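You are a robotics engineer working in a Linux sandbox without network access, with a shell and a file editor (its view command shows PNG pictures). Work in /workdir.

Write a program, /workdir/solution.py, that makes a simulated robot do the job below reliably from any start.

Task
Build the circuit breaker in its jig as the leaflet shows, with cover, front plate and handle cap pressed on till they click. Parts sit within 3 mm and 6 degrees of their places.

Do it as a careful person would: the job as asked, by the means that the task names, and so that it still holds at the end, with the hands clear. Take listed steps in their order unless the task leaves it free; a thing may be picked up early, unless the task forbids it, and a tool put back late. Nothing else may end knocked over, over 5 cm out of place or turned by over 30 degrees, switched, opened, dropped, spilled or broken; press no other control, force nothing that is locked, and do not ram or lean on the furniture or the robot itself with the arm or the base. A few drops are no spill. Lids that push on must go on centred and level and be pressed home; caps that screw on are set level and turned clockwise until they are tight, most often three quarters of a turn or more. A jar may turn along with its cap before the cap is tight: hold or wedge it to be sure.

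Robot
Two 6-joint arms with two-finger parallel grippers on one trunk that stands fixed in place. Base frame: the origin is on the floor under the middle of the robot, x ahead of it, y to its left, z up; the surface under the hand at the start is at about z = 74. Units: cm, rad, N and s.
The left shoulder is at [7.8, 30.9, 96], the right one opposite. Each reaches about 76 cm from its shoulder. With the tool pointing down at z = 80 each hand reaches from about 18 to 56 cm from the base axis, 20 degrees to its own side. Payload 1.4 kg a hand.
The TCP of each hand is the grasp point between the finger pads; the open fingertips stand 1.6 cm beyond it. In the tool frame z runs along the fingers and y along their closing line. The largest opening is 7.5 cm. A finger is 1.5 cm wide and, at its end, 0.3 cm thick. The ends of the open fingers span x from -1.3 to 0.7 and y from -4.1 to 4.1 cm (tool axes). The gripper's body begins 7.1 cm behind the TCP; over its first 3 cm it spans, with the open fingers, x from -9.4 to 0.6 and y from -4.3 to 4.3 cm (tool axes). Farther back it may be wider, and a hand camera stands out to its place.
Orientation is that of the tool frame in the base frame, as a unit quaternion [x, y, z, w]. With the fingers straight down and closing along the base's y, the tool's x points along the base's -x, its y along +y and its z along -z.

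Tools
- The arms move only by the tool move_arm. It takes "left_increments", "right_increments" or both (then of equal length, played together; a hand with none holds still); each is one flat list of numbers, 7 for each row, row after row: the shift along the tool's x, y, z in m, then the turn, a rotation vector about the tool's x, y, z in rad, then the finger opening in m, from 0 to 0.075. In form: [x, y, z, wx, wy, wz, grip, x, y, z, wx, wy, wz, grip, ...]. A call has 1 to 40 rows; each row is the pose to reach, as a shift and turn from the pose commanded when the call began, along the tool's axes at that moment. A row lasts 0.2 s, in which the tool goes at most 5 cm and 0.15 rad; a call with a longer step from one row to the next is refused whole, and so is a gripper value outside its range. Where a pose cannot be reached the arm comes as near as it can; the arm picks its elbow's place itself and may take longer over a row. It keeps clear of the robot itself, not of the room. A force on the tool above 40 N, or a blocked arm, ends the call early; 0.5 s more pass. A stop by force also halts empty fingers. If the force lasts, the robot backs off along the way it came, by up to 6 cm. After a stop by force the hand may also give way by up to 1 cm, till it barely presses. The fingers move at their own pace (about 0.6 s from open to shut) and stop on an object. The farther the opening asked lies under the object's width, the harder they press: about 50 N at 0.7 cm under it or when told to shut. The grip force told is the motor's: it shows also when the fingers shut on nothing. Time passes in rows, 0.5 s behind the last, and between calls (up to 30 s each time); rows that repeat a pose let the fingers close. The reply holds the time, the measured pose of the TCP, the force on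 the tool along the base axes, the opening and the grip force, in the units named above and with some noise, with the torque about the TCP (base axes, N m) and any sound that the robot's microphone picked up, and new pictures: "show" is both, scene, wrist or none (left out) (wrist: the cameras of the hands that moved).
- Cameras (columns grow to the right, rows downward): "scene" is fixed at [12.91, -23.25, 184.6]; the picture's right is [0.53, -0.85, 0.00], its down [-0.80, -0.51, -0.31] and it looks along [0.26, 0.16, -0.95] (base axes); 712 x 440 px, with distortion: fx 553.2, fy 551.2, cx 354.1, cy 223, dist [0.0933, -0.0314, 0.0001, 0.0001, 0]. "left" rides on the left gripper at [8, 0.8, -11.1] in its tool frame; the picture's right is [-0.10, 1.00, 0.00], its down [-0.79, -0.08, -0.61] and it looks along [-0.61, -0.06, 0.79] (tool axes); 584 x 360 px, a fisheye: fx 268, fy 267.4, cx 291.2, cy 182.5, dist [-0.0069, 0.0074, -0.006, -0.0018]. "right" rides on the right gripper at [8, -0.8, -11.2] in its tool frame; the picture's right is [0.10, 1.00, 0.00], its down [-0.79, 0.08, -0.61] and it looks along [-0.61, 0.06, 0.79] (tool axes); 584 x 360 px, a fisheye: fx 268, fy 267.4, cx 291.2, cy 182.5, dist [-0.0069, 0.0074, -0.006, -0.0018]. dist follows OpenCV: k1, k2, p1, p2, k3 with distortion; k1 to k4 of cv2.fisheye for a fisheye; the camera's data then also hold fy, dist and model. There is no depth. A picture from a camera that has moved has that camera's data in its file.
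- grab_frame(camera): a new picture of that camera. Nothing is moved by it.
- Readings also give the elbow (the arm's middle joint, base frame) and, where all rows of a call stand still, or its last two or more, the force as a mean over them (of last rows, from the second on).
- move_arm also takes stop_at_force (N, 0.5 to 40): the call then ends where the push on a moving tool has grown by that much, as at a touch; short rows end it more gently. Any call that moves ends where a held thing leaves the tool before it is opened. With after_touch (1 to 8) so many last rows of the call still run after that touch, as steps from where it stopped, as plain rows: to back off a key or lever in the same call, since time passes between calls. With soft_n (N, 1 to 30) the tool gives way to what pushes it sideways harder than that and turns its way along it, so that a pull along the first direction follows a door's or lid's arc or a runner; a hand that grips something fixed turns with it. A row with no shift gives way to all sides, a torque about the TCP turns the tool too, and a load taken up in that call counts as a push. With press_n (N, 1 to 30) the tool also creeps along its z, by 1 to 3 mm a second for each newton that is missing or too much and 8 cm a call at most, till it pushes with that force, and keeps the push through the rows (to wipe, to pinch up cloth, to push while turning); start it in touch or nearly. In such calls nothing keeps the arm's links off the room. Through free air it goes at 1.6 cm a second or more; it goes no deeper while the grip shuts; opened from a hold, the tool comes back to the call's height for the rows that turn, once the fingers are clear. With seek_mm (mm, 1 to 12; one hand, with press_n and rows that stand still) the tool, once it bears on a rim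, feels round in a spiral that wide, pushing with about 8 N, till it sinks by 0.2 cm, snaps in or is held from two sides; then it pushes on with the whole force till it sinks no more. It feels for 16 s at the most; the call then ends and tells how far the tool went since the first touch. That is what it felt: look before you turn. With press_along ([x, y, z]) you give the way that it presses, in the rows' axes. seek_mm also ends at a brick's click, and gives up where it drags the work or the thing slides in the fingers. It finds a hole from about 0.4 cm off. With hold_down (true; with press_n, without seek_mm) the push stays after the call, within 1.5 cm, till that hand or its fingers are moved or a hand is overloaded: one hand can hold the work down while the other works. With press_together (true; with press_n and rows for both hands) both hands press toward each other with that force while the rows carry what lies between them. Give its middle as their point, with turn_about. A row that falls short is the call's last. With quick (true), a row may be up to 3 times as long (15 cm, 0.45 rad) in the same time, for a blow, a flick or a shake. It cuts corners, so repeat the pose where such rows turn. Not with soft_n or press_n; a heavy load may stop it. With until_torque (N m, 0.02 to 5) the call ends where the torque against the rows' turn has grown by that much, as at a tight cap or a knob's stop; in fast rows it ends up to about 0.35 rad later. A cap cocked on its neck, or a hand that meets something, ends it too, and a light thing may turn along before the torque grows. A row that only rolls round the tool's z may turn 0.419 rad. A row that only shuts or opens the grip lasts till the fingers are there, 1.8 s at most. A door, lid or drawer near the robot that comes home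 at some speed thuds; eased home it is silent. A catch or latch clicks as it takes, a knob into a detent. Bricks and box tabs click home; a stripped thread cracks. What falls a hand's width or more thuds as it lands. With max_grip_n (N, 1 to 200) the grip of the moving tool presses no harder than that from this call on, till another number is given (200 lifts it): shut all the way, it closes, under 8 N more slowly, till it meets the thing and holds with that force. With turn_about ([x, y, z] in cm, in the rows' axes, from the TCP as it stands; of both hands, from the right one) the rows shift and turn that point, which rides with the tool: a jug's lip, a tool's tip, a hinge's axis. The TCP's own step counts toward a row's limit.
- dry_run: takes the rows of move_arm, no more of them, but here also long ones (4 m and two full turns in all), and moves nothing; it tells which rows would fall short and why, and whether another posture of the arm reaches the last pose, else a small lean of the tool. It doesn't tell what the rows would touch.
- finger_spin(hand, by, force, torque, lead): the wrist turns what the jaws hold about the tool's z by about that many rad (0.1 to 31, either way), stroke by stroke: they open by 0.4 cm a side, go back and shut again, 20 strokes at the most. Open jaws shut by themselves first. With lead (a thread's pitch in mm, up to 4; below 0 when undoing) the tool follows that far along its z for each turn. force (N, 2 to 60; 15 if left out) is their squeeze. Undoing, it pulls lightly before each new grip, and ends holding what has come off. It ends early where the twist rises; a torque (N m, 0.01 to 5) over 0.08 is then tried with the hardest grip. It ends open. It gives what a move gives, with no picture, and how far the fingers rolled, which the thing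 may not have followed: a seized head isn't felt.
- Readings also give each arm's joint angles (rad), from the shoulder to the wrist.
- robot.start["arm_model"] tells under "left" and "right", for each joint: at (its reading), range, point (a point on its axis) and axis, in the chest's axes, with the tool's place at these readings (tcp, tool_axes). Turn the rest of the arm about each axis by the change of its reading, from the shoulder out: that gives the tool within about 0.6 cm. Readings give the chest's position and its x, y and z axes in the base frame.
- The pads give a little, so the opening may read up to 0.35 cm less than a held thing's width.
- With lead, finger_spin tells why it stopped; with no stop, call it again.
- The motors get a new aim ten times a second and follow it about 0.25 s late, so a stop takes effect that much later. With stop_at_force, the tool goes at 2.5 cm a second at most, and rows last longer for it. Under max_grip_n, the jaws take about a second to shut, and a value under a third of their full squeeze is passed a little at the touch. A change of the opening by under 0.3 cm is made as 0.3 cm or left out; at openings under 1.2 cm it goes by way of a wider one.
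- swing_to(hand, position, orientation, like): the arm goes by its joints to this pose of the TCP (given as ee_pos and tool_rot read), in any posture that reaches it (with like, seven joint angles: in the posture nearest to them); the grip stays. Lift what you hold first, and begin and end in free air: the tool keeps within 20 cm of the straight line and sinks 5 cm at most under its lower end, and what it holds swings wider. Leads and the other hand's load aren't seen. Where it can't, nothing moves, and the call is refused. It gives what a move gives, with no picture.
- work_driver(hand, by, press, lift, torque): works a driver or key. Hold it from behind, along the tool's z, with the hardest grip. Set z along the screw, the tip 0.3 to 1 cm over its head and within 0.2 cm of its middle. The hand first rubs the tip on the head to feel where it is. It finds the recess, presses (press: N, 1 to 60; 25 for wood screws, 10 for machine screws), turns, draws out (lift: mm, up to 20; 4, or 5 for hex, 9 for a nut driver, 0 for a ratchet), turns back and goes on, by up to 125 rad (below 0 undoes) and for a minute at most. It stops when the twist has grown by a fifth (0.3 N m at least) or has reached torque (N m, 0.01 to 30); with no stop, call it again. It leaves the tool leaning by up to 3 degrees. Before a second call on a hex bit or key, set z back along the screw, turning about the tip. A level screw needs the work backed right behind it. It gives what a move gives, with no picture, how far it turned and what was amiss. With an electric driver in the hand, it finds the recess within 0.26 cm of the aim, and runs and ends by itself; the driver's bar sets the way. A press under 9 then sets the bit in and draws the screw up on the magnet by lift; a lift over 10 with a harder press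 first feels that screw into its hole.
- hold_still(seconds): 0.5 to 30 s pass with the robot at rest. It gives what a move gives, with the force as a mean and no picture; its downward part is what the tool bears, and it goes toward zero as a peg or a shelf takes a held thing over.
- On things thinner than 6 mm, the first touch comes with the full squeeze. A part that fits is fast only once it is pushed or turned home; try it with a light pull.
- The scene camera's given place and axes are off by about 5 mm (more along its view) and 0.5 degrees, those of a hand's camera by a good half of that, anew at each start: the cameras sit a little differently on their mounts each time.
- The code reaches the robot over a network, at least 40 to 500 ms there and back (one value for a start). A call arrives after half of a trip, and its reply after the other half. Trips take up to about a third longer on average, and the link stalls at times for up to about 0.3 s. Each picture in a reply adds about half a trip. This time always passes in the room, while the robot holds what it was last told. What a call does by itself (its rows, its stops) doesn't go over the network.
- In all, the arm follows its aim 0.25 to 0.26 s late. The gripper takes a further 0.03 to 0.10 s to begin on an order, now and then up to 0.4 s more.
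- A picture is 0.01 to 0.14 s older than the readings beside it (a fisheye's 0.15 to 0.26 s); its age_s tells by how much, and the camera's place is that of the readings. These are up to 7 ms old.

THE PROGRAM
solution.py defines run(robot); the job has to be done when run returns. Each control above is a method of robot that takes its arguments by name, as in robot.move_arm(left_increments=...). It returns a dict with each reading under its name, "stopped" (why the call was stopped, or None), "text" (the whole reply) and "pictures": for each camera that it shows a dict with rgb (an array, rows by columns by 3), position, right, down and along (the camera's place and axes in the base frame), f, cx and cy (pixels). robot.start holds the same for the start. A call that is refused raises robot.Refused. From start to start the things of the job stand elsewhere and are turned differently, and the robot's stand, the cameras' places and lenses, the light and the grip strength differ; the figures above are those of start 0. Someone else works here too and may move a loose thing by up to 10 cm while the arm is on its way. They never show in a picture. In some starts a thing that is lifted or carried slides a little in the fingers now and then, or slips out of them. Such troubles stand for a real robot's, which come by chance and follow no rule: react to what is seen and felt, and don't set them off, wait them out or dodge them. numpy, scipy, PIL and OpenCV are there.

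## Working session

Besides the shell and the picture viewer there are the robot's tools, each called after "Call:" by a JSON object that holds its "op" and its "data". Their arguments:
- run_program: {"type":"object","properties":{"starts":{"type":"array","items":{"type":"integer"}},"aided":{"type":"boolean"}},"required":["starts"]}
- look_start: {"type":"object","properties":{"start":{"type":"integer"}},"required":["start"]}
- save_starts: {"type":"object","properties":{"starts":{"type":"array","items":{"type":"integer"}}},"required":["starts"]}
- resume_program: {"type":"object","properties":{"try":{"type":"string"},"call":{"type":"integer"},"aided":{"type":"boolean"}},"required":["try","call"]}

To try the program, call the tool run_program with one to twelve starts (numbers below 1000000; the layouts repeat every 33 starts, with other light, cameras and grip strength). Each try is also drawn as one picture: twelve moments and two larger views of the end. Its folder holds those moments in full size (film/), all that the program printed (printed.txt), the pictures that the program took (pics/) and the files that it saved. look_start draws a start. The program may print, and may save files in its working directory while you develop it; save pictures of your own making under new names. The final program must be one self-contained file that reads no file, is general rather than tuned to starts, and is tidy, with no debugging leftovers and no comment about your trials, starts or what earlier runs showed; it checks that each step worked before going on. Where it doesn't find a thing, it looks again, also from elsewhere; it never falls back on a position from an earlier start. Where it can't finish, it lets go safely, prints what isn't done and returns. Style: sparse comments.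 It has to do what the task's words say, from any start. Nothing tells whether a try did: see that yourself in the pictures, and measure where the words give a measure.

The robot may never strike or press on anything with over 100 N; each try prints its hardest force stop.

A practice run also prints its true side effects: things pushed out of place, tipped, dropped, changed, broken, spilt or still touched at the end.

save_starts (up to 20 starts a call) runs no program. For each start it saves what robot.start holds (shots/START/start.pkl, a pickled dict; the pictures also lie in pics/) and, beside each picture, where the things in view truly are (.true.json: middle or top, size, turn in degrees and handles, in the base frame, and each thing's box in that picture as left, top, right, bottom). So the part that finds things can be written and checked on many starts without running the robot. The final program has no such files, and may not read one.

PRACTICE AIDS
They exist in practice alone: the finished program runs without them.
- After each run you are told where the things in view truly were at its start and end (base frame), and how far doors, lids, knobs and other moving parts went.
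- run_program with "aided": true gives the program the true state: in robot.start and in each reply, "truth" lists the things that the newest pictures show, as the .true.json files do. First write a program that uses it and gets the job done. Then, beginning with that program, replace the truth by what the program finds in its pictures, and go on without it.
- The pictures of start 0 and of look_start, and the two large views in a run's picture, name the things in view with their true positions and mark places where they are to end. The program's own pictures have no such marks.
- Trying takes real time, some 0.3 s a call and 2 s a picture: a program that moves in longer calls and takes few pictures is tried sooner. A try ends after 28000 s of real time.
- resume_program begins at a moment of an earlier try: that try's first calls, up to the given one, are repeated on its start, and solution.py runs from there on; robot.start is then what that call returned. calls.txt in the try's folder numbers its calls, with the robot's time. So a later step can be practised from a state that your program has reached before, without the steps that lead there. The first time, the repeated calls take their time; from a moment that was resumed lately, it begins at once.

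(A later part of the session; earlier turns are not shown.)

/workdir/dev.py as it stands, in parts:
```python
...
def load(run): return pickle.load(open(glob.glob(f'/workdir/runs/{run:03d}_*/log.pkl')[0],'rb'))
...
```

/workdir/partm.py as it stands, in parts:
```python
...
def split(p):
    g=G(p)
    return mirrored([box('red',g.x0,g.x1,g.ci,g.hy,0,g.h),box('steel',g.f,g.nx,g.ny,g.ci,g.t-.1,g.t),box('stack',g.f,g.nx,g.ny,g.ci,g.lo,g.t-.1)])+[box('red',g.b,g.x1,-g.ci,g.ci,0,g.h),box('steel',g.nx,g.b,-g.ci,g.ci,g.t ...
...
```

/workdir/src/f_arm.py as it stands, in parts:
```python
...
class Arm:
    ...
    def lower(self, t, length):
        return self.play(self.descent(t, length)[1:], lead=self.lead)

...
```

```bash
cd /workdir && cut -c1-150 runs/015_start26/say.txt | sed -n 1,215p
```

```text
34 MARK fixed contact 0
34 fixed contact [5.16 0.   1.31] fixe [41.  2.] Rx10/10=0.9
38    sight 1.11+0.85 [ 0.21 -0.2   0.29] -0.8
39    at [-0.    0.03 -0.11] [ 0.26 -0.1  -0.12] [0.8 0.1 1.3]
40    grip 1.43 of 1.48
41    held 0.84 [ 0.02  0.02 -0.03] [ 0.01 -0.18 -0.06] bias 0.27
44    hand 0.80 [ 0.07 -0.01 -0.04] [ 0.04 -1.29 -0.22] moved 0.02
44    jig 0.75 1193 [ 0.17 -0.19 -0.05] [-0.09 -0.01 -0.17]
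45    peck [-0. -0.] [-0.04  0.01  1.35] [0.07 0.29 0.05] 1.41 [-0.8  0.4 -0.8] False
46    peck [-0. -0.] [-0.02  0.07  0.23] [0.23 0.3  0.05] -0.35 [-0.7  0.5  4.7] False
46    through 0.88 drop 0.16
47    hand 0.85 [ 0.13 -0.01 -0.15] [-0.08 -0.31  0.06] moved 0.03
47    jig 0.75 1157 [ 0.15 -0.18 -0.11] [-0.02  0.12 -0.23]
48    peck [-0.    0.04] [-0.08  0.02  1.31] [ 0.02  0.12 -0.2 ] 1.41 [-0.1 -0.4  0.5] False
49    peck [-0.    0.04] [-0.09  0.1   0.23] [ 0.09  0.37 -0.18] -0.35 [0.3 1.4 5.8] False
49    through 0.84 drop 0.16
50    peck [-0.04  0.04] [-0.06  0.04  1.33] [ 0.1   0.21 -0.19] 1.41 [-0.3  1.3  0.1] False
51    peck [-0.04  0.04] [-0.07  0.09  0.24] [ 0.18  0.29 -0.19] -0.35 [-0.3 -0.2  4.6] False
51    through 0.84 drop 0.16
52    peck [-0.04  0.04] [0.04 0.04 1.37] [ 0.1   0.05 -0.21] 1.41 [-0.5  1.2  1.1] False
53    peck [-0.04  0.04] [-0.06  0.05  0.21] [ 0.18  0.13 -0.2 ] -0.35 [-1.9 -1.6  4.5] False
53    through 0.89 drop 0.16
54    hand 0.88 [ 0.13 -0.02 -0.16] [-0.07 -0.17 -0.02] moved 0.02
54    jig 0.76 1151 [ 0.13 -0.23 -0.09] [-0.05 -0.02 -0.19]
55    peck [-0.04  0.04] [-0.3  -0.21  2.28] [-0.14  0.56  0.16] 1.41 [0.2 0.2 5.8] False
55    through 0.00 drop 0.15
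56    peck [-0.04  0.04] [0.05 0.07 1.38] [ 0.02  0.1  -0.03] 1.41 [-1.  -0.3  1.4] False
57    peck [-0.04  0.04] [0.05 0.07 0.6 ] [-0.06  0.19 -0.19] -0.35 [-0.2  0.7  5.7] False
57    through 0.00 drop 0.15
58    peck [-0.04  0.04] [-0.   -0.03  1.28] [-0.06  0.02 -0.04] 1.41 [0.  0.1 0.2] False
59    peck [-0.04  0.04] [0.07 0.02 0.61] [-0.06  0.02 -0.04] -0.35 [0.3 0.6 6.9] False
59    through 0.00 drop 0.15
60    hand 0.86 [ 0.11 -0.02 -0.15] [-0.05 -0.21 -0.02] moved 0.00
60    jig 0.76 1161 [ 0.15 -0.24 -0.09] [-0.09 -0.05 -0.18]
61    peck [-0.08  0.04] [-0.12  0.05  1.32] [-0.26  0.08 -0.19] 1.41 [-0.7  0.1  0.2] False
62    peck [-0.08  0.04] [-0.04  0.07  0.22] [-0.1   0.09 -0.19] -0.35 [-0.1  0.7  6.5] False
62    through 0.99 drop 0.15
62    end [-0.04  0.07  0.22]
66    jig 0.75 1293 [ 0.22 -0.09  0.08] [-0.11 -0.17 -0.02]
66    sits 0.89 [-0.09  0.1   0.02] [-0.17  1.16  0.01] by size 0.32
66 MARK fixed contact 0
66 fixed contact [5.16 3.4  1.31] fixe [ 24. -12.] Rx0/0=1.4
69    sight 1.12+0.80 [-0.05 -0.22  0.23] -0.2
70    at [0.14 0.03 0.07] [ 0.06  0.65 -0.05] [-0.5  0.5  1.1]
71    grip 1.40 of 1.48
72    held 0.85 [0.06 0.01 0.02] [ 0.01 -0.21 -0.13] bias 0.28
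75    hand 0.88 [0.01 0.   0.01] [ 0.01 -0.25 -0.03] moved 0.01
75    jig 0.83 1216 [ 0.27 -0.27 -0.04] [-0.19 -0.16 -0.26]
76    peck [-0. -0.] [0.05 0.05 1.46] [ 0.01 -0.2  -0.15] 1.41 [-1.2 -0.4 -0.1] False
77    peck [-0. -0.] [-0.03  0.07  0.01] [ 0.25 -0.11 -0.15] -0.35 [0.2 0.5 3.5] False
78    peck [-0. -0.] [-0.01  0.05 -0.02] [ 0.25 -0.11 -0.15] -0.90 [2.1 0.9 4.6] False
78    through 0.98 drop 0.00
78    end [-0.01  0.05 -0.02]
82    jig 0.82 1338 [ 0.16 -0.18  0.09] [-0.27 -0.09 -0.17]
82    sits 0.87 [ 0.01  0.08 -0.  ] [ 0.44 -0.08 -0.37] by size 0.28
82 MARK fixed contact 0
82 fixed contact [ 5.16 -3.4   1.31] fixe [38.  9.] Rx10/10=1.4
85    sight 1.18+0.91 [ 0.16 -0.14  0.41] -0.5
86    at [-0.44  0.27 -0.59] [-0.46 -0.88  0.22] [-0.8 -0.6  0.4]
86 TROUBLE the fingers do not get down round the fixed contact
93    still there? contact crossbar [28.1   6.1  75.25] 2.02
93    still there? handle cap [39.84 17.65 74.65] 2.06
93    still there? splitter pack [44.03  7.37 75.97] 1.75
93    still there? splitter pack [51.11  9.65 75.97] 1.78
93    still there? fixed contact [38.53  9.29 75.66] 1.62
93    looked again; missing []
93 MARK fixed contact 1
93 fixed contact [ 5.16 -3.4   1.31] fixe [38.  9.] Rx10/10=1.4
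97    sight 1.24+0.92 [-0.01 -0.01  0.34] -0.9
98    at [-0.29  0.02 -0.2 ] [-0.13 -0.44  0.22] [-0.5 -2.1 -0.2]
99    grip 1.43 of 1.48
100    held 0.89 [ 0.02 -0.08 -0.02] [ 0.08 -0.1  -0.19] bias 0.29
103    hand 0.77 [ 0.06  0.01 -0.07] [-0.04 -1.06  0.1 ] moved 0.02
103    jig 0.74 932 [ 0.03 -0.1  -0.09] [ 0.23 -0.01 -0.27]
103 TROUBLE the fixed contact sits badly in the fingers
103 MARK fixed contact 2
106    hand 0.86 [-0.04 -0.    0.03] [0.02 0.96 0.06] moved 0.02
107    down [ 0.19  0.03 -0.05] [-0.7  0.3  2.7]
110 fixed contact [ 5.16 -3.4   1.31] fixe [ 52. -30.] Rx10/10=1.0
113    sight 1.16+0.86 [-0.18 -0.12  0.3 ] 0.2
114    at [0.07 0.03 0.07] [-0.04  0.11  0.13] [0.9 1.2 0.5]
115    grip 1.43 of 1.48
116    held 0.83 [-0.   -0.06 -0.03] [0.03 0.1  0.17] bias 0.24
119    hand 0.84 [ 0.03 -0.01 -0.05] [0.02 0.17 0.06] moved 0.02
119    jig 0.74 966 [ 0.05 -0.06 -0.11] [ 0.22  0.02 -0.25]
120    peck [-0. -0.] [-0.07 -0.05  1.42] [ 0.12  0.27 -0.21] 1.41 [1.2 0.5 0.1] False
121    peck [-0. -0.] [-0.04 -0.07  0.26] [ 0.12  0.29 -0.05] -0.35 [-1.5 -0.5  4.1] False
121    through 0.60 drop 0.05
122    hand 0.82 [ 0.13 -0.02 -0.12] [ 0.07 -0.86 -0.17] moved 0.04
122    jig 0.70 893 [-0.01 -0.04 -0.11] [ 0.24  0.04 -0.31]
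123    peck [-0. -0.] [-0.31  0.03  1.3 ] [-0.17  0.33  0.06] 1.41 [-1.1  0.  -0.2] False
124    peck [-0. -0.] [-0.08  0.1   0.5 ] [-0.09  0.1   0.08] -0.35 [-1.6  0.   5.5] False
124    through 0.02 drop 0.06
125    peck [-0.   -0.04] [-0.17  0.03  1.33] [ 0.07  0.39 -0.28] 1.41 [-0.9  0.3 -1.2] False
126    peck [-0.   -0.04] [0.06 0.1  0.49] [ 0.24  0.08 -0.25] -0.35 [0.  0.9 6. ] False
126    through 0.01 drop 0.06
127    peck [-0.   -0.04] [-0.   -0.03  1.44] [ 0.17  0.16 -0.17] 1.41 [1.8 0.9 0.2] False
128    peck [-0.   -0.04] [-0.02 -0.08  0.31] [ 0.16  0.17 -0.09] -0.35 [0.5 0.1 4.8] False
128    through 0.36 drop 0.06
129    hand 0.79 [ 0.15 -0.   -0.19] [ 0.07 -0.29 -0.11] moved 0.03
129    jig 0.70 902 [ 0.   -0.06 -0.13] [ 0.28 -0.03 -0.23]
130    peck [-0.   -0.04] [ 0.01 -0.06  1.52] [ 0.49 -0.07  0.04] 1.41 [ 1.  -0.2  0.5] False
131    peck [-0.   -0.04] [-0.01 -0.09  0.34] [0.4  0.18 0.02] -0.35 [0.5 0.5 5.3] False
131    through 0.12 drop 0.06
132    peck [ 0.08 -0.04] [0.08 0.02 1.52] [ 0.24 -0.15  0.05] 1.41 [0.2 0.1 0.7] False
133    peck [ 0.08 -0.04] [0.2  0.03 0.62] [ 0.16 -0.24 -0.02] -0.35 [-0.7  0.1  5.2] False
133    through 0.00 drop 0.06
134    peck [-0.   -0.04] [-0.1  -0.09  1.55] [ 0.08 -0.16 -0.03] 1.41 [0.5 0.9 0.9] False
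135    peck [-0.   -0.04] [-0.02 -0.08  0.29] [ 0.07 -0.16 -0.03] -0.35 [1.6 1.4 4.4] False
135    through 0.50 drop 0.06
136    hand 0.77 [ 0.01  0.01 -0.  ] [ 0.02  0.01 -0.14] moved 0.02
136    jig 0.73 897 [-0.01 -0.04 -0.08] [ 0.34 -0.04 -0.23]
137    peck [-0.   -0.04] [-0.16 -0.09  1.31] [ 0.03  0.36 -0.02] 1.41 [-0.6 -0.5  0.1] False
138    peck [-0.   -0.04] [-0.03 -0.08  0.3 ] [0.11 0.13 0.  ] -0.35 [-1.9  0.3  5.2] False
138    through 0.42 drop 0.05
139    peck [-0.04 -0.04] [-0.06 -0.08  1.37] [0.04 0.05 0.09] 1.41 [0.2 0.5 0.2] False
140    peck [-0.04 -0.04] [-0.06 -0.02  0.29] [0.04 0.05 0.09] -0.35 [0.6 0.2 4.1] False
140    through 0.43 drop 0.05
141    peck [-0.04 -0.04] [-0.06 -0.03  1.43] [ 0.2  -0.29 -0.12] 1.41 [-0.1  0.7  0.5] False
142    peck [-0.04 -0.04] [-0.07 -0.06  0.38] [ 0.2  -0.27  0.04] -0.35 [0.1 0.9 4.8] False
142    through 0.17 drop 0.05
143    hand 0.82 [0.23 0.   0.12] [ 0.02 -2.35 -0.07] moved 0.21
143    jig 0.70 911 [ 0.   -0.09 -0.08] [ 0.33 -0.05 -0.3 ]
144    peck [ 0.16 -0.08] [ 0.23 -0.08  1.47] [ 0.06 -0.04  0.08] 1.41 [-0.2  0.5  0.7] False
145    peck [ 0.16 -0.08] [ 0.11 -0.1   0.8 ] [0.14 0.05 0.08] 0.01 [0.  0.1 5.5] False
145    through 0.00 drop 0.31
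146    peck [-0.04 -0.  ] [-0.06  0.09  1.46] [ 0.29 -0.12 -0.08] 1.41 [0.2 0.5 0.5] False
147    peck [-0.04 -0.  ] [-0.04  0.05  0.25] [ 0.21 -0.04 -0.08] 0.01 [-0.2 -0.3  1.9] False
147    through 0.98 drop 0.31
147    end [-0.04  0.05  0.25]
151    jig 0.74 1138 [0.03 0.03 0.04] [ 0.52 -0.12 -0.15]
151    sits 0.86 [-0.03 -0.11 -0.  ] [-0.98  0.21 -0.25] by size 0.18
151 MARK splitter pack 0
151 splitter pack [4.7 0.  1.8] spli [ 43. -25.] Ry0/0=0.6
154    sight 0.79+0.79 [-0.12  0.03  0.05] -0.4
155    at [ 0.13 -0.07 -0.12] [-0.29  0.04 -0.12] [0.9 0.1 0.4]
156    grip 2.90 of 3.02
157    held 0.69 [ 0.08 -0.02 -0.03] [-0.03 -0.23 -0.2 ] bias 0.10
160    hand 0.86 [-0.04 -0.01  0.  ] [ 0.06  0.5  -0.28] moved 0.02
160    jig 0.80 751 [ 0.01 -0.12 -0.08] [ 0.38  0.04 -0.26]
161    peck [-0. -0.] [-0.08 -0.08  0.85] [0.45 0.03 0.44] 0.92 [-0.8  0.1  1.1] False
162    peck [-0. -0.] [-0.07 -0.05  0.03] [0.45 0.03 0.44] -0.90 [3.5 1.5 6.7] False
162    through 0.99 drop 0.00
162    end [-0.07 -0.05  0.03]
166    jig 0.79 806 [-0.04 -0.1   0.04] [ 0.08 -0.04 -0.22]
166    sits 0.76 [ 0.05 -0.02  0.  ] [ 0.3  -0.51  0.27] by size 0.21
166 MARK splitter pack 0
166 splitter pack [4.7 3.4 1.8] spli [51. 10.] Lx10/10d0.4=2.6
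170    sight 1.13+0.88 [ 0.09 -0.34 -0.21] -1.3
171    at [-0.25  0.15 -0.3 ] [ 0.11 -0.63 -0.09] [ 1.3 -0.6  1.3]
172    grip 2.52 of 2.58
173    held 0.76 [-0.06 -0.07 -0.01] [ 0.01 -0.18  0.08] bias -0.08
176    hand 0.66 [ 0.1  -0.02 -0.06] [-0.   -0.55  0.07] moved 0.04
176    jig 0.78 970 [ 0.39 -0.35  0.08] [ 0.14 -0.28 -0.56]
177    peck [-0. -0.] [-0.01 -0.04  1.16] [ 0.13  0.16 -0.23] 0.92 [ 2.8 -2.3  0.3] False
178    peck [-0. -0.] [-0.04 -0.05  0.08] [ 0.05  0.08 -0.06] -0.90 [1.3 0.1 2.1] False
178    through 0.99 drop 0.12
178    end [-0.04 -0.05  0.08]
182    jig 0.48 1024 [ 0.04 -0.37 -0.08] [ 0.18 -0.41 -0.53]
182    sits 0.55 [ 0.56 -0.33 -0.01] [-2.82  1.42 -0.41] by size 0.25
182    DOES NOT SIT
182 MARK splitter pack 0
182 splitter pack [ 4.7 -3.4  1.8] spli [44.  7.] Rx20/20d0.1=2.7
186    sight 1.20+0.89 [ 0.24 -0.19 -0.01] 1.1
187    at [-0.17  0.04 -0.14] [-0.04 -0.11  0.07] [-0.4 -0.2  0.6]
188    grip 2.52 of 2.58
189    held 0.65 [ 0.07 -0.03 -0.06] [ 0.04 -0.15  0.01] bias -0.00
192    hand 0.68 [-0.01 -0.01 -0.24] [ 0.04  2.59 -0.07] moved 0.06
192    jig 0.77 1113 [ 0.14 -0.03 -0.16] [ 0.38  0.15 -0.22]
193    peck [-0. -0.] [-0.07 -0.05  0.85] [-0.26 -0.06 -0.25] 0.92 [1.  0.4 0.6] False
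194    peck [-0. -0.] [-0.07 -0.04  0.1 ] [-0.26  0.1  -0.22] -0.90 [ 1.3 -0.7  8.9] False
194    through 0.99 drop 0.03
194    end [-0.07 -0.04  0.1 ]
198    jig 0.77 1058 [ 0.06  0.03 -0.01] [ 0.22 -0.02 -0.05]
198    sits 0.69 [-0.09  0.14 -0.  ] [0.77 0.57 0.25] by size 0.16
198 MARK trip unit 0
198 trip unit [-5.46  0.    1.31] trip [ 32. -54.] Ry0/0=0.6
201    sight 0.76+0.76 [-0.02  0.08 -0.2 ] 0.2
202    at [-0.03 -0.23  0.01] [-0.03  0.32 -0.03] [0.4 0.7 1.5]
203    grip 2.90 of 3.02
204    held 0.79 [-0.01 -0.01 -0.01] [ 0.06 -0.   -0.23] bias 0.04
207    hand 0.71 [-0.02  0.01  0.03] [ 0.04  0.32 -0.02] moved 0.01
207    jig 0.83 928 [-0.05 -0.13 -0.05] [ 0.17  0.39 -0.15]
208    peck [-0. -0.] [-0.43 -0.11  2.13] [-0.56  0.67 -0.02] 1.41 [-1.6 -1.4  4.9] False
208    through 0.00 drop 0.00
209    hand 0.70 [-0.03  0.01  0.04] [ 0.04  0.28 -0.13] moved 0.01
209    jig 0.79 920 [-0.04 -0.16 -0.12] [ 0.13  0.34 -0.23]
210    peck [ 0.04 -0.  ] [-0.27 -0.02  2.15] [-0.09  0.39  0.1 ] 1.41 [-2.  -2.6  5. ] False
210    through 0.00 drop 0.00
211    peck [ 0.04 -0.  ] [0.11 0.07 1.54] [-0.09  0.17  0.33] 1.41 [-0.9  1.   0.1] False
212    peck [ 0.04 -0.  ] [0.1  0.07 0.  ] [-0.09  0.4   0.32] -0.35 [-1.   0.2  4.1] False
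213    peck [ 0.04 -0.  ] [ 0.1   0.07 -0.03] [-0.09  0.4   0.32] -0.90 [ 0.1 -0.5  5.6] False
213    through 0.99 drop 0.00
213    end [ 0.1   0.07 -0.03]
217    jig 0.76 1022 [-0.12 -0.09  0.01] [ 0.16  0.05 -0.04]
217    sits 0.82 [ 0.09  0.07 -0.  ] [-0.15 -0.29 -0.04] by size -0.11
217 MARK trip unit 0
217 trip unit [-5.46  3.4   1.31] trip [ 51. -21.] Rx0/0=2.2
220    sight 1.05+0.69 [ 0.02  0.03 -0.4 ] -0.5
221    at [-0.22 -0.16 -0.31] [0.4  0.01 0.05] [0.5 1.  1.9]
222    grip 2.92 of 2.98
223    held 0.73 [0.02 0.03 0.01] [0.   0.35 0.04] bias -0.14
226    hand 0.74 [ 0.13 -0.01  0.35] [ 0.07 -3.99  0.06] moved 0.16
226    jig 0.79 625 [ 0.23 -0.25 -0.06] [-0.27  0.26 -0.17]
227    peck [-0. -0.] [-0.08 -0.16  1.3 ] [ 0.21  0.34 -0.09] 1.41 [ 0.4 -0.2 -0.1] False
228    peck [-0. -0.] [-0.04 -0.12  0.29] [ 0.36  0.35 -0.09] -0.35 [-0.5  1.2  4.3] False
228    through 0.79 drop 0.00
229    hand 0.98 [-0.04  0.03  0.27] [ 0.01 -2.09  0.03] moved 0.06
229    jig 0.77 632 [ 0.16 -0.29 -0.09] [-0.26  0.16 -0.18]
230    peck [-0.   -0.08] [ 0.24 -0.05  2.48] [ 0.36 -0.29  0.09] 1.41 [-0.5  1.   6.2] False
230    through 0.00 drop 0.00
231    peck [-0.   -0.12] [-0.04 -0.12  1.31] [ 0.44 -0.2   0.08] 1.41 [ 0.1 -0.6  0.1] False
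232    peck [-0.   -0.12] [-0.03 -0.11  0.24] [ 0.51 -0.12 -0.  ] -0.35 [0.  0.6 5.7] False
232    through 0.99 drop 0.00
232    end [-0.03 -0.11  0.24]
```

View /workdir/runs/015_start26/film.png

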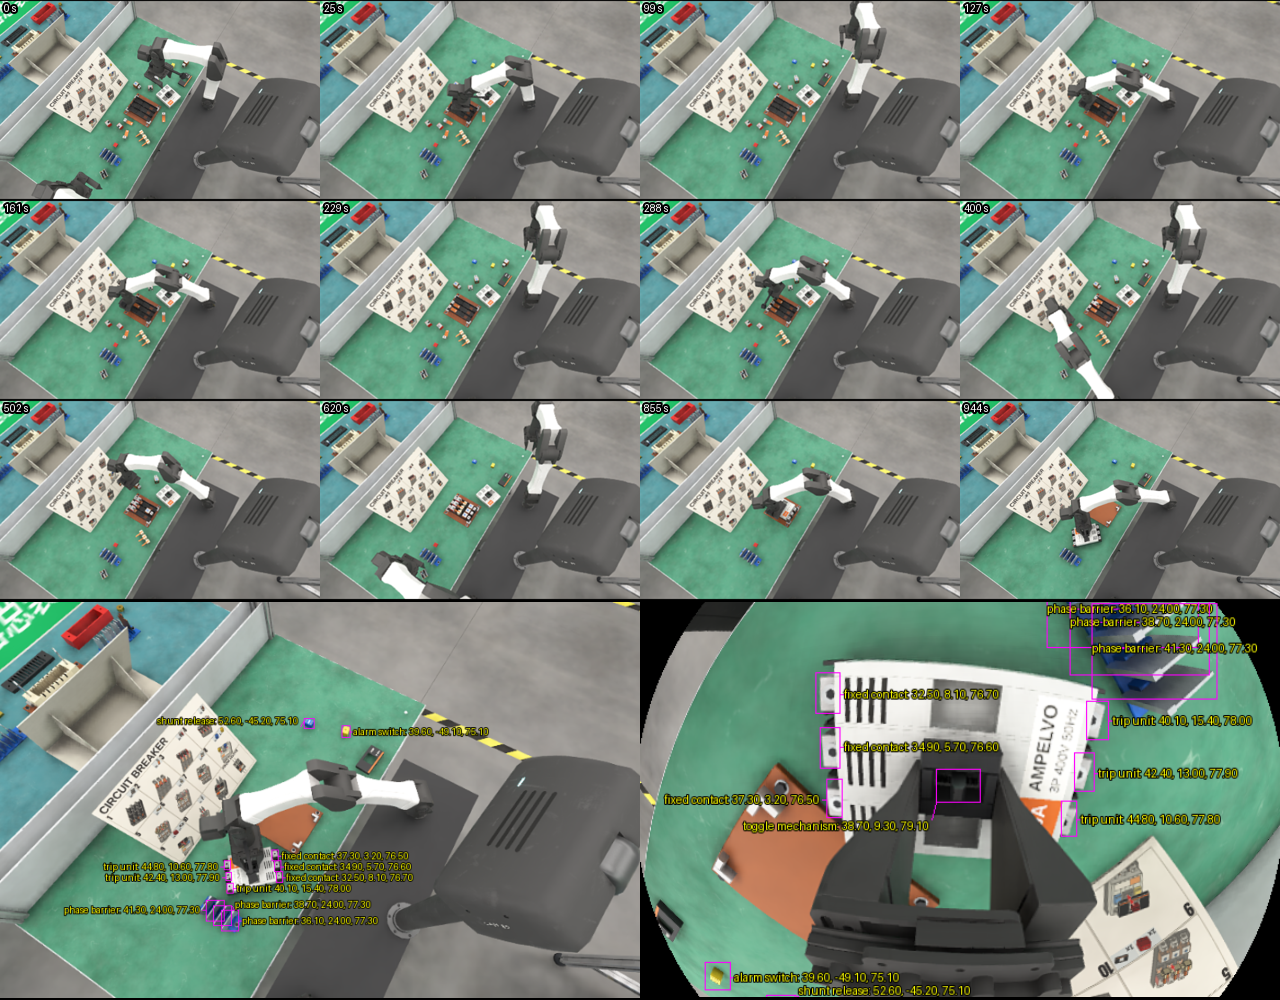

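```bash
cd /workdir && cut -c1-170 runs/015_start26/say.txt | sed -n '216,400p' | grep -v "^... *jig" | head -150
```

```text
236    sits 0.91 [ 0.02  0.09 -0.  ] [ 1.14 -0.74 -0.24] by size -0.20
236 MARK trip unit 0
236 trip unit [-5.46 -3.4   1.31] trip [ 43. -33.] Rx0/0=2.3
239    sight 0.87+0.73 [ 0.04 -0.05 -0.36] 0.0
240    at [-0.12 -0.06 -0.05] [0.04 0.08 0.06] [-0.1  1.3  1. ]
241    grip 2.92 of 2.98
242    held 0.76 [ 0.01 -0.09 -0.06] [ 0.05  0.29 -0.13] bias -0.14
245    hand 0.66 [-0.03 -0.01  0.05] [-0.01  0.16 -0.05] moved 0.01
246    peck [-0. -0.] [-0.08 -0.07  1.55] [-0.08 -0.16  0.01] 1.41 [ 1.2  0.2 -0.3] False
247    peck [-0. -0.] [-0.13 -0.13  0.09] [-0.09  0.01  0.09] -0.35 [-1.6 -0.7  3.9] False
248    peck [-0. -0.] [-0.15 -0.1   0.04] [-0.09  0.01  0.09] -0.90 [-1.7 -1.5  8.9] False
248    through 0.92 drop 0.00
248    end [-0.15 -0.1   0.04]
252    sits 0.84 [-0.01 -0.09 -0.  ] [-0.57 -0.68  0.37] by size -0.19
252 MARK contact crossbar 0
252 contact crossbar [1.66 0.   2.28] cont [28.  6.] Rx0/0=1.1
255    sight 1.35+0.87 [ 0.37 -0.11  0.18] -0.0
256    at [0.03 0.07 0.02] [-0.25 -0.09 -0.21] [-0.5  0.2  0.6]
257    grip 1.95 of 1.98
258    held 0.71 [-0.03 -0.04 -0.04] [-0.2  -0.16  0.06] bias 0.10
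261    hand 0.76 [-0.   -0.   -0.01] [-0.08  0.13 -0.09] moved 0.01
262    peck [-0. -0.] [ 0.12 -0.12  2.11] [ 0.05  0.03 -0.13] 2.10 [-0.6 -0.5  0.3] False
263    peck [-0. -0.] [ 0.01 -0.07  0.48] [ 0.2   0.37 -0.14] 0.34 [ 1.1  0.  -0.4] False
264    peck [-0. -0.] [ 0.04 -0.06 -0.07] [ 0.2   0.37 -0.14] -0.90 [-0.5  1.1  5.8] False
264    through 0.99 drop 0.00
264    end [ 0.04 -0.06 -0.07]
268    sits 0.83 [ 0.05 -0.07 -0.01] [-0.43  0.23 -0.15] by size 0.20
268 MARK toggle mechanism 0
271    sight 0.82+0.70 [ 0.09 -0.23  0.08] 0.1
271    sight 0.69+0.63 [ 0.17 -0.25  0.  ] 0.0
271    examine toggle mechanism [12.21 10.51]
271 toggle mechanism [-0.28  0.    1.31] togg [35. 33.] Ly10/10=1.4
274    sight 0.75+0.72 [ 0.05 -0.18  0.07] 0.4
274 TROUBLE something stands next to the toggle mechanism
280    still there? handle cap [39.86 17.62 74.65] 2.03
280    still there? toggle mechanism [34.94 33.02 77.72] 1.50
280    looked again; missing []
280 MARK toggle mechanism 1
282    sight 0.83+0.73 [-0.01 -0.06  0.01] -0.4
282    sight 0.69+0.66 [ 0.06 -0.08 -0.05] -0.6
282    examine toggle mechanism [12.49 10.8 ]
282 toggle mechanism [-0.28  0.    1.31] togg [35. 33.] Ly10/10=1.4
285    sight 0.71+0.69 [-0.03 -0.07 -0.01] -0.4
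286    at [0.1  0.05 0.17] [-0.1  -0.22 -0.22] [1.3 1.4 1.1]
287    grip 2.92 of 2.96
288    held 0.58 [-0.2  -0.02 -0.01] [0.03 0.03 0.35] bias -0.10
291    hand 0.70 [-0.02 -0.01 -0.01] [ 0.03 -0.19 -0.04] moved 0.03
291 TROUBLE the toggle mechanism sits badly in the fingers
291 MARK toggle mechanism 2
294    hand 0.74 [ 0.08  0.01 -0.14] [-0.18  0.63  0.06] moved 0.02
295    down [-0.13 -0.01 -0.03] [-1.6  0.8  7. ]
298 toggle mechanism [-0.28  0.    1.31] togg [29.  5.] Ly10/10=1.3
301    sight 0.81+0.69 [-0.06  0.17 -0.04] 0.3
302    at [ 0.03 -0.11  0.16] [-0.05  0.13  0.11] [ 0.3 -0.1  0.9]
303    grip 2.92 of 2.96
304    held 0.66 [-0.27 -0.06  0.03] [-0.07  0.06 -0.61] bias 0.08
307    hand 0.73 [-0.07 -0.01  0.11] [-0.17  1.19 -0.05] moved 0.07
307 TROUBLE the toggle mechanism sits badly in the fingers
307 MARK toggle mechanism 3
310    hand 0.78 [-0.05  0.    0.06] [-0.1  -1.57  0.06] moved 0.07
311    down [ 0.17 -0.04 -0.01] [-0.2  0.   4.1]
314 toggle mechanism [-0.28  0.    1.31] togg [40.  5.] Ry10/10d0.1=1.1
318    sight 0.59+0.69 [-0.06  0.09  0.07] 0.6
319    at [-0.15  0.04 -0.11] [ 0.04 -0.2  -0.1 ] [-1.   0.4  0.4]
320    grip 2.90 of 2.96
321    held 0.71 [ 0.05 -0.03 -0.01] [0.01 0.17 0.25] bias 0.02
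324    hand 0.80 [0.1  0.   0.25] [ 0.05 -1.1  -0.12] moved 0.20
325    peck [-0. -0.] [-0.11 -0.09  2.54] [ 0.07  0.2  -0.13] 2.57 [-0.4  0.7  0.7] False
326    peck [-0. -0.] [ 0.01 -0.06  1.47] [ 0.07  0.2  -0.13] 1.40 [ 0.3  0.6 -0.3] False
327    peck [-0. -0.] [-0.1  -0.09  0.18] [ 0.06  0.21 -0.01] -0.90 [0.4 1.3 6.1] False
327    through 0.98 drop 0.10
327    end [-0.1  -0.09  0.18]
331    sits 0.79 [-0.05 -0.05 -0.01] [-0.31  1.79  0.41] by size 0.09
331 MARK cover 0
331 cover [0.   0.   2.77] cove [ 29. -26.] Rx0/0=0.9
334    sight 1.19+0.84 [-0.02 -0.17  0.1 ] -0.1
335    at [ 0.01 -0.07 -0.08] [0.07 0.01 0.16] [-0.1  1.7  2.1]
336    grip 3.55 of 3.56
337    held 0.75 [ 0.04 -0.06 -0.07] [ 0.01  0.13 -0.01] bias 0.15
340    hand 0.82 [0. 0. 0.] [ 0.01  0.05 -0.  ] moved 0.00
341    peck [-0. -0.] [-0.01 -0.12  1.32] [-0.23  0.13  0.21] 1.20 [-1.3 -0.7  0.1] False
342    peck [-0. -0.] [-0.05 -0.08  0.23] [0.09 0.14 0.21] 0.00 [-2.2 -1.4 -0.1] False
343    peck [-0. -0.] [ 0.02 -0.05  0.02] [0.09 0.14 0.13] -0.90 [0.2 2.3 6. ] False
343    through 0.99 drop 0.00
344    pressed [-2.9  0.6 26.1] []
346    hand 0.88 [-0.    0.    0.01] [ 0.14  0.07 -0.02] moved 0.01
347    peck [-0. -0.] [-0.49  0.46  1.19] [0.83 1.28 0.39] 1.20 [3.4 4.7 4.6] False
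348    peck [-0. -0.] [-0.5   0.45  1.12] [0.83 1.12 0.47] 0.00 [4.1 6.1 8.7] False
348    through 0.00 drop 0.00
349    peck [-0. -0.] [-0.41  0.37  1.18] [0.91 1.69 0.3 ] 1.20 [2.5 3.2 3.8] False
350    peck [-0. -0.] [-0.42  0.34  1.12] [0.83 1.61 0.38] 0.00 [3.4 4.4 7.9] False
350    through 0.00 drop 0.00
351    peck [-0.08  0.08] [-0.39  0.32  1.18] [0.84 1.61 0.46] 1.20 [5.  4.8 3.8] False
352    peck [-0.08  0.08] [-0.4   0.31  1.12] [0.92 1.53 0.46] 0.00 [2.8 3.9 8.3] False
352    through 0.00 drop 0.00
353    hand 0.85 [0.02 0.   0.02] [ 0.26 -1.31  0.03] moved 0.06
354    peck [-0.08  0.08] [-0.1   0.35  1.15] [1.07 1.18 0.25] 1.20 [2.4 1.5 2.6] False
355    peck [-0.08  0.08] [-0.12  0.37  1.08] [1.07 1.02 0.25] 0.00 [4.4 4.4 8.9] False
355    through 0.00 drop 0.00
356    peck [-0.08  0.08] [-0.14  0.29  1.16] [0.66 1.41 0.41] 1.20 [1.6 1.4 3.7] False
357    peck [-0.08  0.08] [-0.13  0.3   1.1 ] [0.83 1.09 0.41] 0.00 [4.2 4.5 8.9] False
357    through 0.00 drop 0.00
358    peck [-0.08  0.08] [-0.2   0.26  1.16] [0.99 1.26 0.33] 1.20 [2.  2.1 3.4] False
359    peck [-0.08  0.08] [-0.19  0.27  1.1 ] [1.24 1.02 0.41] 0.00 [3. 4. 8.] False
359    through 0.00 drop 0.00
360    hand 0.87 [0.   0.   0.02] [ 0.07 -0.53  0.03] moved 0.02
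361    peck [-0.08  0.08] [0.03 0.2  1.14] [1.19 1.16 0.21] 1.20 [3.  3.2 3.7] False
362    peck [-0.08  0.08] [0.05 0.23 1.1 ] [1.27 1.08 0.21] 0.00 [4.4 4.7 8.7] False
362    through 0.00 drop 0.00
363    peck [-0.08  0.08] [-0.01  0.23  1.15] [1.11 0.92 0.22] 1.20 [3.9 5.4 3.6] False
364    peck [-0.08  0.08] [-0.    0.25  1.08] [1.27 0.76 0.22] 0.00 [4.5 6.  8.3] False
364    through 0.00 drop 0.00
365    peck [-0.08  0.08] [-0.72 -0.24  0.78] [0.44 2.51 0.02] 1.20 [ 3.3  4.1 -1. ] False
366    peck [-0.08  0.08] [-0.71 -0.2   0.69] [0.53 2.43 0.11] 0.00 [5.4 4.1 6.1] False
366    through 0.00 drop 0.00
367    hand 0.86 [-0.03  0.    0.02] [-0.28  0.68  0.11] moved 0.04
368    peck [-0.08  0.08] [-0.59 -0.12  0.81] [0.58 2.48 0.38] 1.20 [5.7 5.5 2. ] False
369    peck [-0.08  0.08] [-0.61 -0.14  0.76] [0.58 2.32 0.47] 0.00 [6.9 7.2 8. ] False
369    through 0.00 drop 0.00
370    peck [-0.08  0.08] [-0.65 -0.03  0.77] [0.49 2.4  0.39] 1.20 [5.7 4.  2.5] False
371    peck [-0.08  0.08] [-0.62 -0.09  0.71] [0.5  2.4  0.39] 0.00 [6.2 5.4 7.4] False
371    through 0.00 drop 0.00
372    peck [-0.08  0.08] [0.11 0.32 1.13] [1.08 0.88 0.33] 1.20 [-2.5  0.9  0.7] False
373    peck [-0.08  0.08] [0.05 0.05 0.65] [0.84 0.63 0.17] 0.00 [-1.7  0.1  3.3] False
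373    through 0.00 drop 0.00
374    hand 0.87 [ 0.09 -0.    0.07] [ 0.57 -4.48  0.32] moved 0.18
375    peck [-0.08  0.08] [-0.33  0.21  1.21] [1.06 1.96 0.42] 1.20 [5.6 4.3 5.1] False
376    peck [-0.08  0.08] [-0.31  0.21  1.13] [1.31 1.56 0.44] 0.00 [4.4 6.1 8.5] False
376    through 0.00 drop 0.00
377    peck [-0.08  0.08] [-0.08  0.31  1.22] [1.14 1.71 0.19] 1.20 [2.2 3.4 2.3] False
378    peck [-0.08  0.08] [-0.05  0.27  1.17] [0.98 1.55 0.2 ] 0.00 [4.7 5.4 8.7] False
378    through 0.00 drop 0.00
379    peck [-0.08  0.08] [-0.15  0.21  1.23] [1.47 1.73 0.43] 1.20 [5.5 5.9 4.2] False
380    peck [-0.08  0.08] [-0.16  0.22  1.14] [1.39 1.48 0.36] 0.00 [5.7 5.4 9.7] False
380    through 0.00 drop 0.00
381    hand 0.86 [0.   0.01 0.08] [-0.15 -1.71  0.08] moved 0.07
382    peck [-0.08  0.08] [0.03 0.18 1.22] [1.56 1.47 0.02] 1.20 [4.6 5.4 4.4] False
383    peck [-0.08  0.08] [0.01 0.23 1.17] [1.56 1.47 0.02] 0.00 [4.9 4.9 8.8] False
383    through 0.00 drop 0.00
384    peck [-0.08  0.08] [-0.12  0.17  1.25] [1.23 1.78 0.  ] 1.20 [5.3 5.8 4. ] False
385    peck [-0.08  0.08] [-0.1   0.15  1.15] [1.32 1.38 0.02] 0.00 [4.2 6.6 9.1] False
385    through 0.00 drop 0.00
386    peck [-0.08  0.08] [-0.11  0.13  1.24] [1.31 1.7  0.  ] 1.20 [4.9 4.7 3.9] False
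387    peck [-0.08  0.08] [-0.12  0.11  1.15] [1.65 1.23 0.03] 0.00 [3.5 4.1 8.2] False
387    through 0.00 drop 0.00
388    hand 0.84 [-0.02 -0.    0.1 ] [-0.26 -1.34 -0.07] moved 0.06
389    peck [-0.08  0.08] [-0.01 -0.08  0.79] [1.03 0.92 0.18] 1.20 [-2.  -1.1 -0.5] False
390    peck [-0.08  0.08] [ 0.1  -0.06  0.68] [0.95 0.51 0.2 ] 0.00 [-0.2  1.6  5.4] False
390    through 0.00 drop 0.00
391    peck [-0.08  0.08] [-0.82 -0.25  1.31] [0.75 3.08 0.04] 1.20 [4.2 4.6 3.4] False
```

```bash
cd /workdir && python -c "
import pickle
d=pickle.load(open('runs/015_start26/log.pkl','rb'))
for i in (342,343,344):
    n,k,r=d['log'][i];print(i,n,repr(r['text']));print([k for k in r]);print()
import collections,re
C=collections.Counter()
for s in (15,26,5,7):
  d=pickle.load(open('runs/015_start%d/log.pkl'%s,'rb'))
  for i,(n,k,r) in enumerate(d['log']):
    for l in r['text'].split('\n'):
        key=re.sub(r'-?[\d.]+','#',l)[:110]
        C[key]+=1
        if 'sound' in l.lower() or 'hear' in l.lower(): print(s,i,l)
for k,v in C.items(): print(v,k)
"; sed -n 343,346p runs/015_start26/calls.txt | cut -c1-300
```

```text
342 move_arm "time_s: 758.4\nleft_ee_pos: [22.04, 57.44, 98.16]\nleft_tool_rot: [-0.477, 0.878, 0.02, 0.04]\nleft_wrist_force: [1.4, 1.0, 0.0]\nleft_moment: [-0.05, -0.01, 0.04]\nleft_opening: 4.83\nleft_finger_force: 0.1\nleft_joint angles: [-1.04, 0.262, 0.0, 1.51, 1.283, 1.564, -0.042]\nleft_elbow: [10.52, 37.62, 121.51]\nright_ee_pos: [40.23, -9.52, 82.18]\nright_tool_rot: [0.723, -0.69, 0.004, -0.012]\nright_wrist_force: [0.2, 2.3, 6.0]\nright_moment: [0.01, -0.06, 0.03]\nright_opening: 3.55\nright_finger_force: 51.1\nright_joint angles: [0.634, 0.677, 0.0, 1.557, 0.883, 1.576, -0.986]\nright_elbow: [20.9, -18.99, 116.61]\nright joints allow a turn about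 the tool's z of: [3.142, -1.047]\nchest position: [-0.01, -0.02, 96.0]\nchest axes: [[1.0, 0.0, 0.0001], [0.0, 1.0, 0.0], [-0.0001, 0.0, 1.0]]"
['stopped', 'text', 'time_s', 'left_ee_pos', 'left_tool_rot', 'left_wrist_force', 'left_moment', 'left_opening', 'left_finger_force', 'left_joint angles', 'left_elbow', 'right_ee_pos', 'right_tool_rot', 'right_wrist_force', 'right_moment', 'right_opening', 'right_finger_force', 'right_joint angles', 'right_elbow', "right joints allow a turn about the tool's z of", 'chest position', 'chest axes', 'pictures']

343 move_arm "time_s: 761.4\nleft_ee_pos: [22.03, 57.44, 98.16]\nleft_tool_rot: [-0.478, 0.877, 0.019, 0.039]\nleft_wrist_force: [-0.3, 0.2, 1.1]\nleft_mean force: [0.08, 0.07, 0.04]\nleft_moment: [0.03, 0.02, 0.01]\nleft_opening: 4.83\nleft_finger_force: 0.0\nleft_joint angles: [-1.04, 0.262, 0.0, 1.51, 1.283, 1.564, -0.042]\nleft_elbow: [10.52, 37.62, 121.51]\nright_ee_pos: [39.9, -9.5, 81.59]\nright_tool_rot: [0.724, -0.69, -0.001, -0.008]\nright_wrist_force: [-2.9, 0.6, 26.1]\nright_mean force: [-2.12, 0.02, 26.76]\nright_moment: [0.0, -0.36, 0.0]\nright_opening: 3.55\nright_finger_force: 51.1\nright_joint angles: [0.635, 0.684, 0.0, 1.569, 0.873, 1.566, -0.984]\nright_elbow: [21.01, -18.89, 116.49]\nright joints allow a turn about the tool's z of: [3.142, -1.047]\nchest position: [-0.04, -0.01, 96.0]\nchest axes: [[1.0, 0.0, 0.0004], [0.0, 1.0, -0.0001], [-0.0004, 0.0001, 1.0]]\nheard: snap"
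['stopped', 'text', 'time_s', 'left_ee_pos', 'left_tool_rot', 'left_wrist_force', 'left_mean force', 'left_moment', 'left_opening', 'left_finger_force', 'left_joint angles', 'left_elbow', 'right_ee_pos', 'right_tool_rot', 'right_wrist_force', 'right_mean force', 'right_moment', 'right_opening', 'right_finger_force', 'right_joint angles', 'right_elbow', "right joints allow a turn about the tool's z of", 'chest position', 'chest axes', 'heard', 'pictures']

344 move_arm "time_s: 762.6\nleft_ee_pos: [22.03, 57.44, 98.16]\nleft_tool_rot: [-0.478, 0.877, 0.019, 0.039]\nleft_wrist_force: [0.3, 0.0, 0.1]\nleft_moment: [-0.02, 0.06, 0.03]\nleft_opening: 4.83\nleft_finger_force: 0.0\nleft_joint angles: [-1.04, 0.262, 0.0, 1.51, 1.283, 1.564, -0.042]\nleft_elbow: [10.52, 37.62, 121.51]\nright_ee_pos: [40.15, -9.46, 82.12]\nright_tool_rot: [0.724, -0.69, 0.005, -0.013]\nright_wrist_force: [0.6, 0.7, 2.9]\nright_moment: [0.22, -0.39, -0.04]\nright_opening: 3.55\nright_finger_force: 51.3\nright_joint angles: [0.635, 0.677, 0.0, 1.56, 0.88, 1.576, -0.984]\nright_elbow: [20.91, -18.99, 116.6]\nright joints allow a turn about the tool's z of: [3.142, -1.047]\nchest position: [-0.01, -0.02, 96.0]\nchest axes: [[1.0, 0.0, 0.0001], [0.0, 1.0, 0.0], [-0.0001, 0.0, 1.0]]"
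['stopped', 'text', 'time_s', 'left_ee_pos', 'left_tool_rot', 'left_wrist_force', 'left_moment', 'left_opening', 'left_finger_force', 'left_joint angles', 'left_elbow', 'right_ee_pos', 'right_tool_rot', 'right_wrist_force', 'right_moment', 'right_opening', 'right_finger_force', 'right_joint angles', 'right_elbow', "right joints allow a turn about the tool's z of", 'chest position', 'chest axes', 'pictures']

26 343 heard: snap
5 362 heard: snap
1063 time_s: #
1063 left_ee_pos: [#, #, #]
1063 left_tool_rot: [#, #, #, #]
1063 left_wrist_force: [#, #, #]
1063 left_moment: [#, #, #]
1063 left_opening: #
1063 left_finger_force: #
1063 left_joint angles: [#, #, #, #, #, #, #]
1063 left_elbow: [#, #, #]
1063 right_ee_pos: [#, #, #]
1063 right_tool_rot: [#, #, #, #]
1063 right_wrist_force: [#, #, #]
1063 right_moment: [#, #, #]
1063 right_opening: #
1063 right_finger_force: #
1063 right_joint angles: [#, #, #, #, #, #, #]
1063 right_elbow: [#, #, #]
190 left joints allow a turn about the tool's z of: [#, #]
1063 chest position: [#, #, #]
1063 chest axes: [[#, #, #], [#, #, #], [#, #, #]]
873 right joints allow a turn about the tool's z of: [#, #]
360 taken
95 left_mean force: [#, #, #]
95 right_mean force: [#, #, #]
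1 stopped in row # (left hand): the held thing left the tool; the commanded pose is now the measured one
2 heard: snap
1 stopped in row # (right hand): the held thing left the tool; the commanded pose is now the measured one
28 stops so far: #, the hardest at # N
1 stopped in row # (right hand): the force on the tool passed its limit at # N (the readings are from after the 
343 758.4 s move_arm
344 761.4 s move_arm
345 762.6 s move_arm
346 762.7 s grab_frame
```

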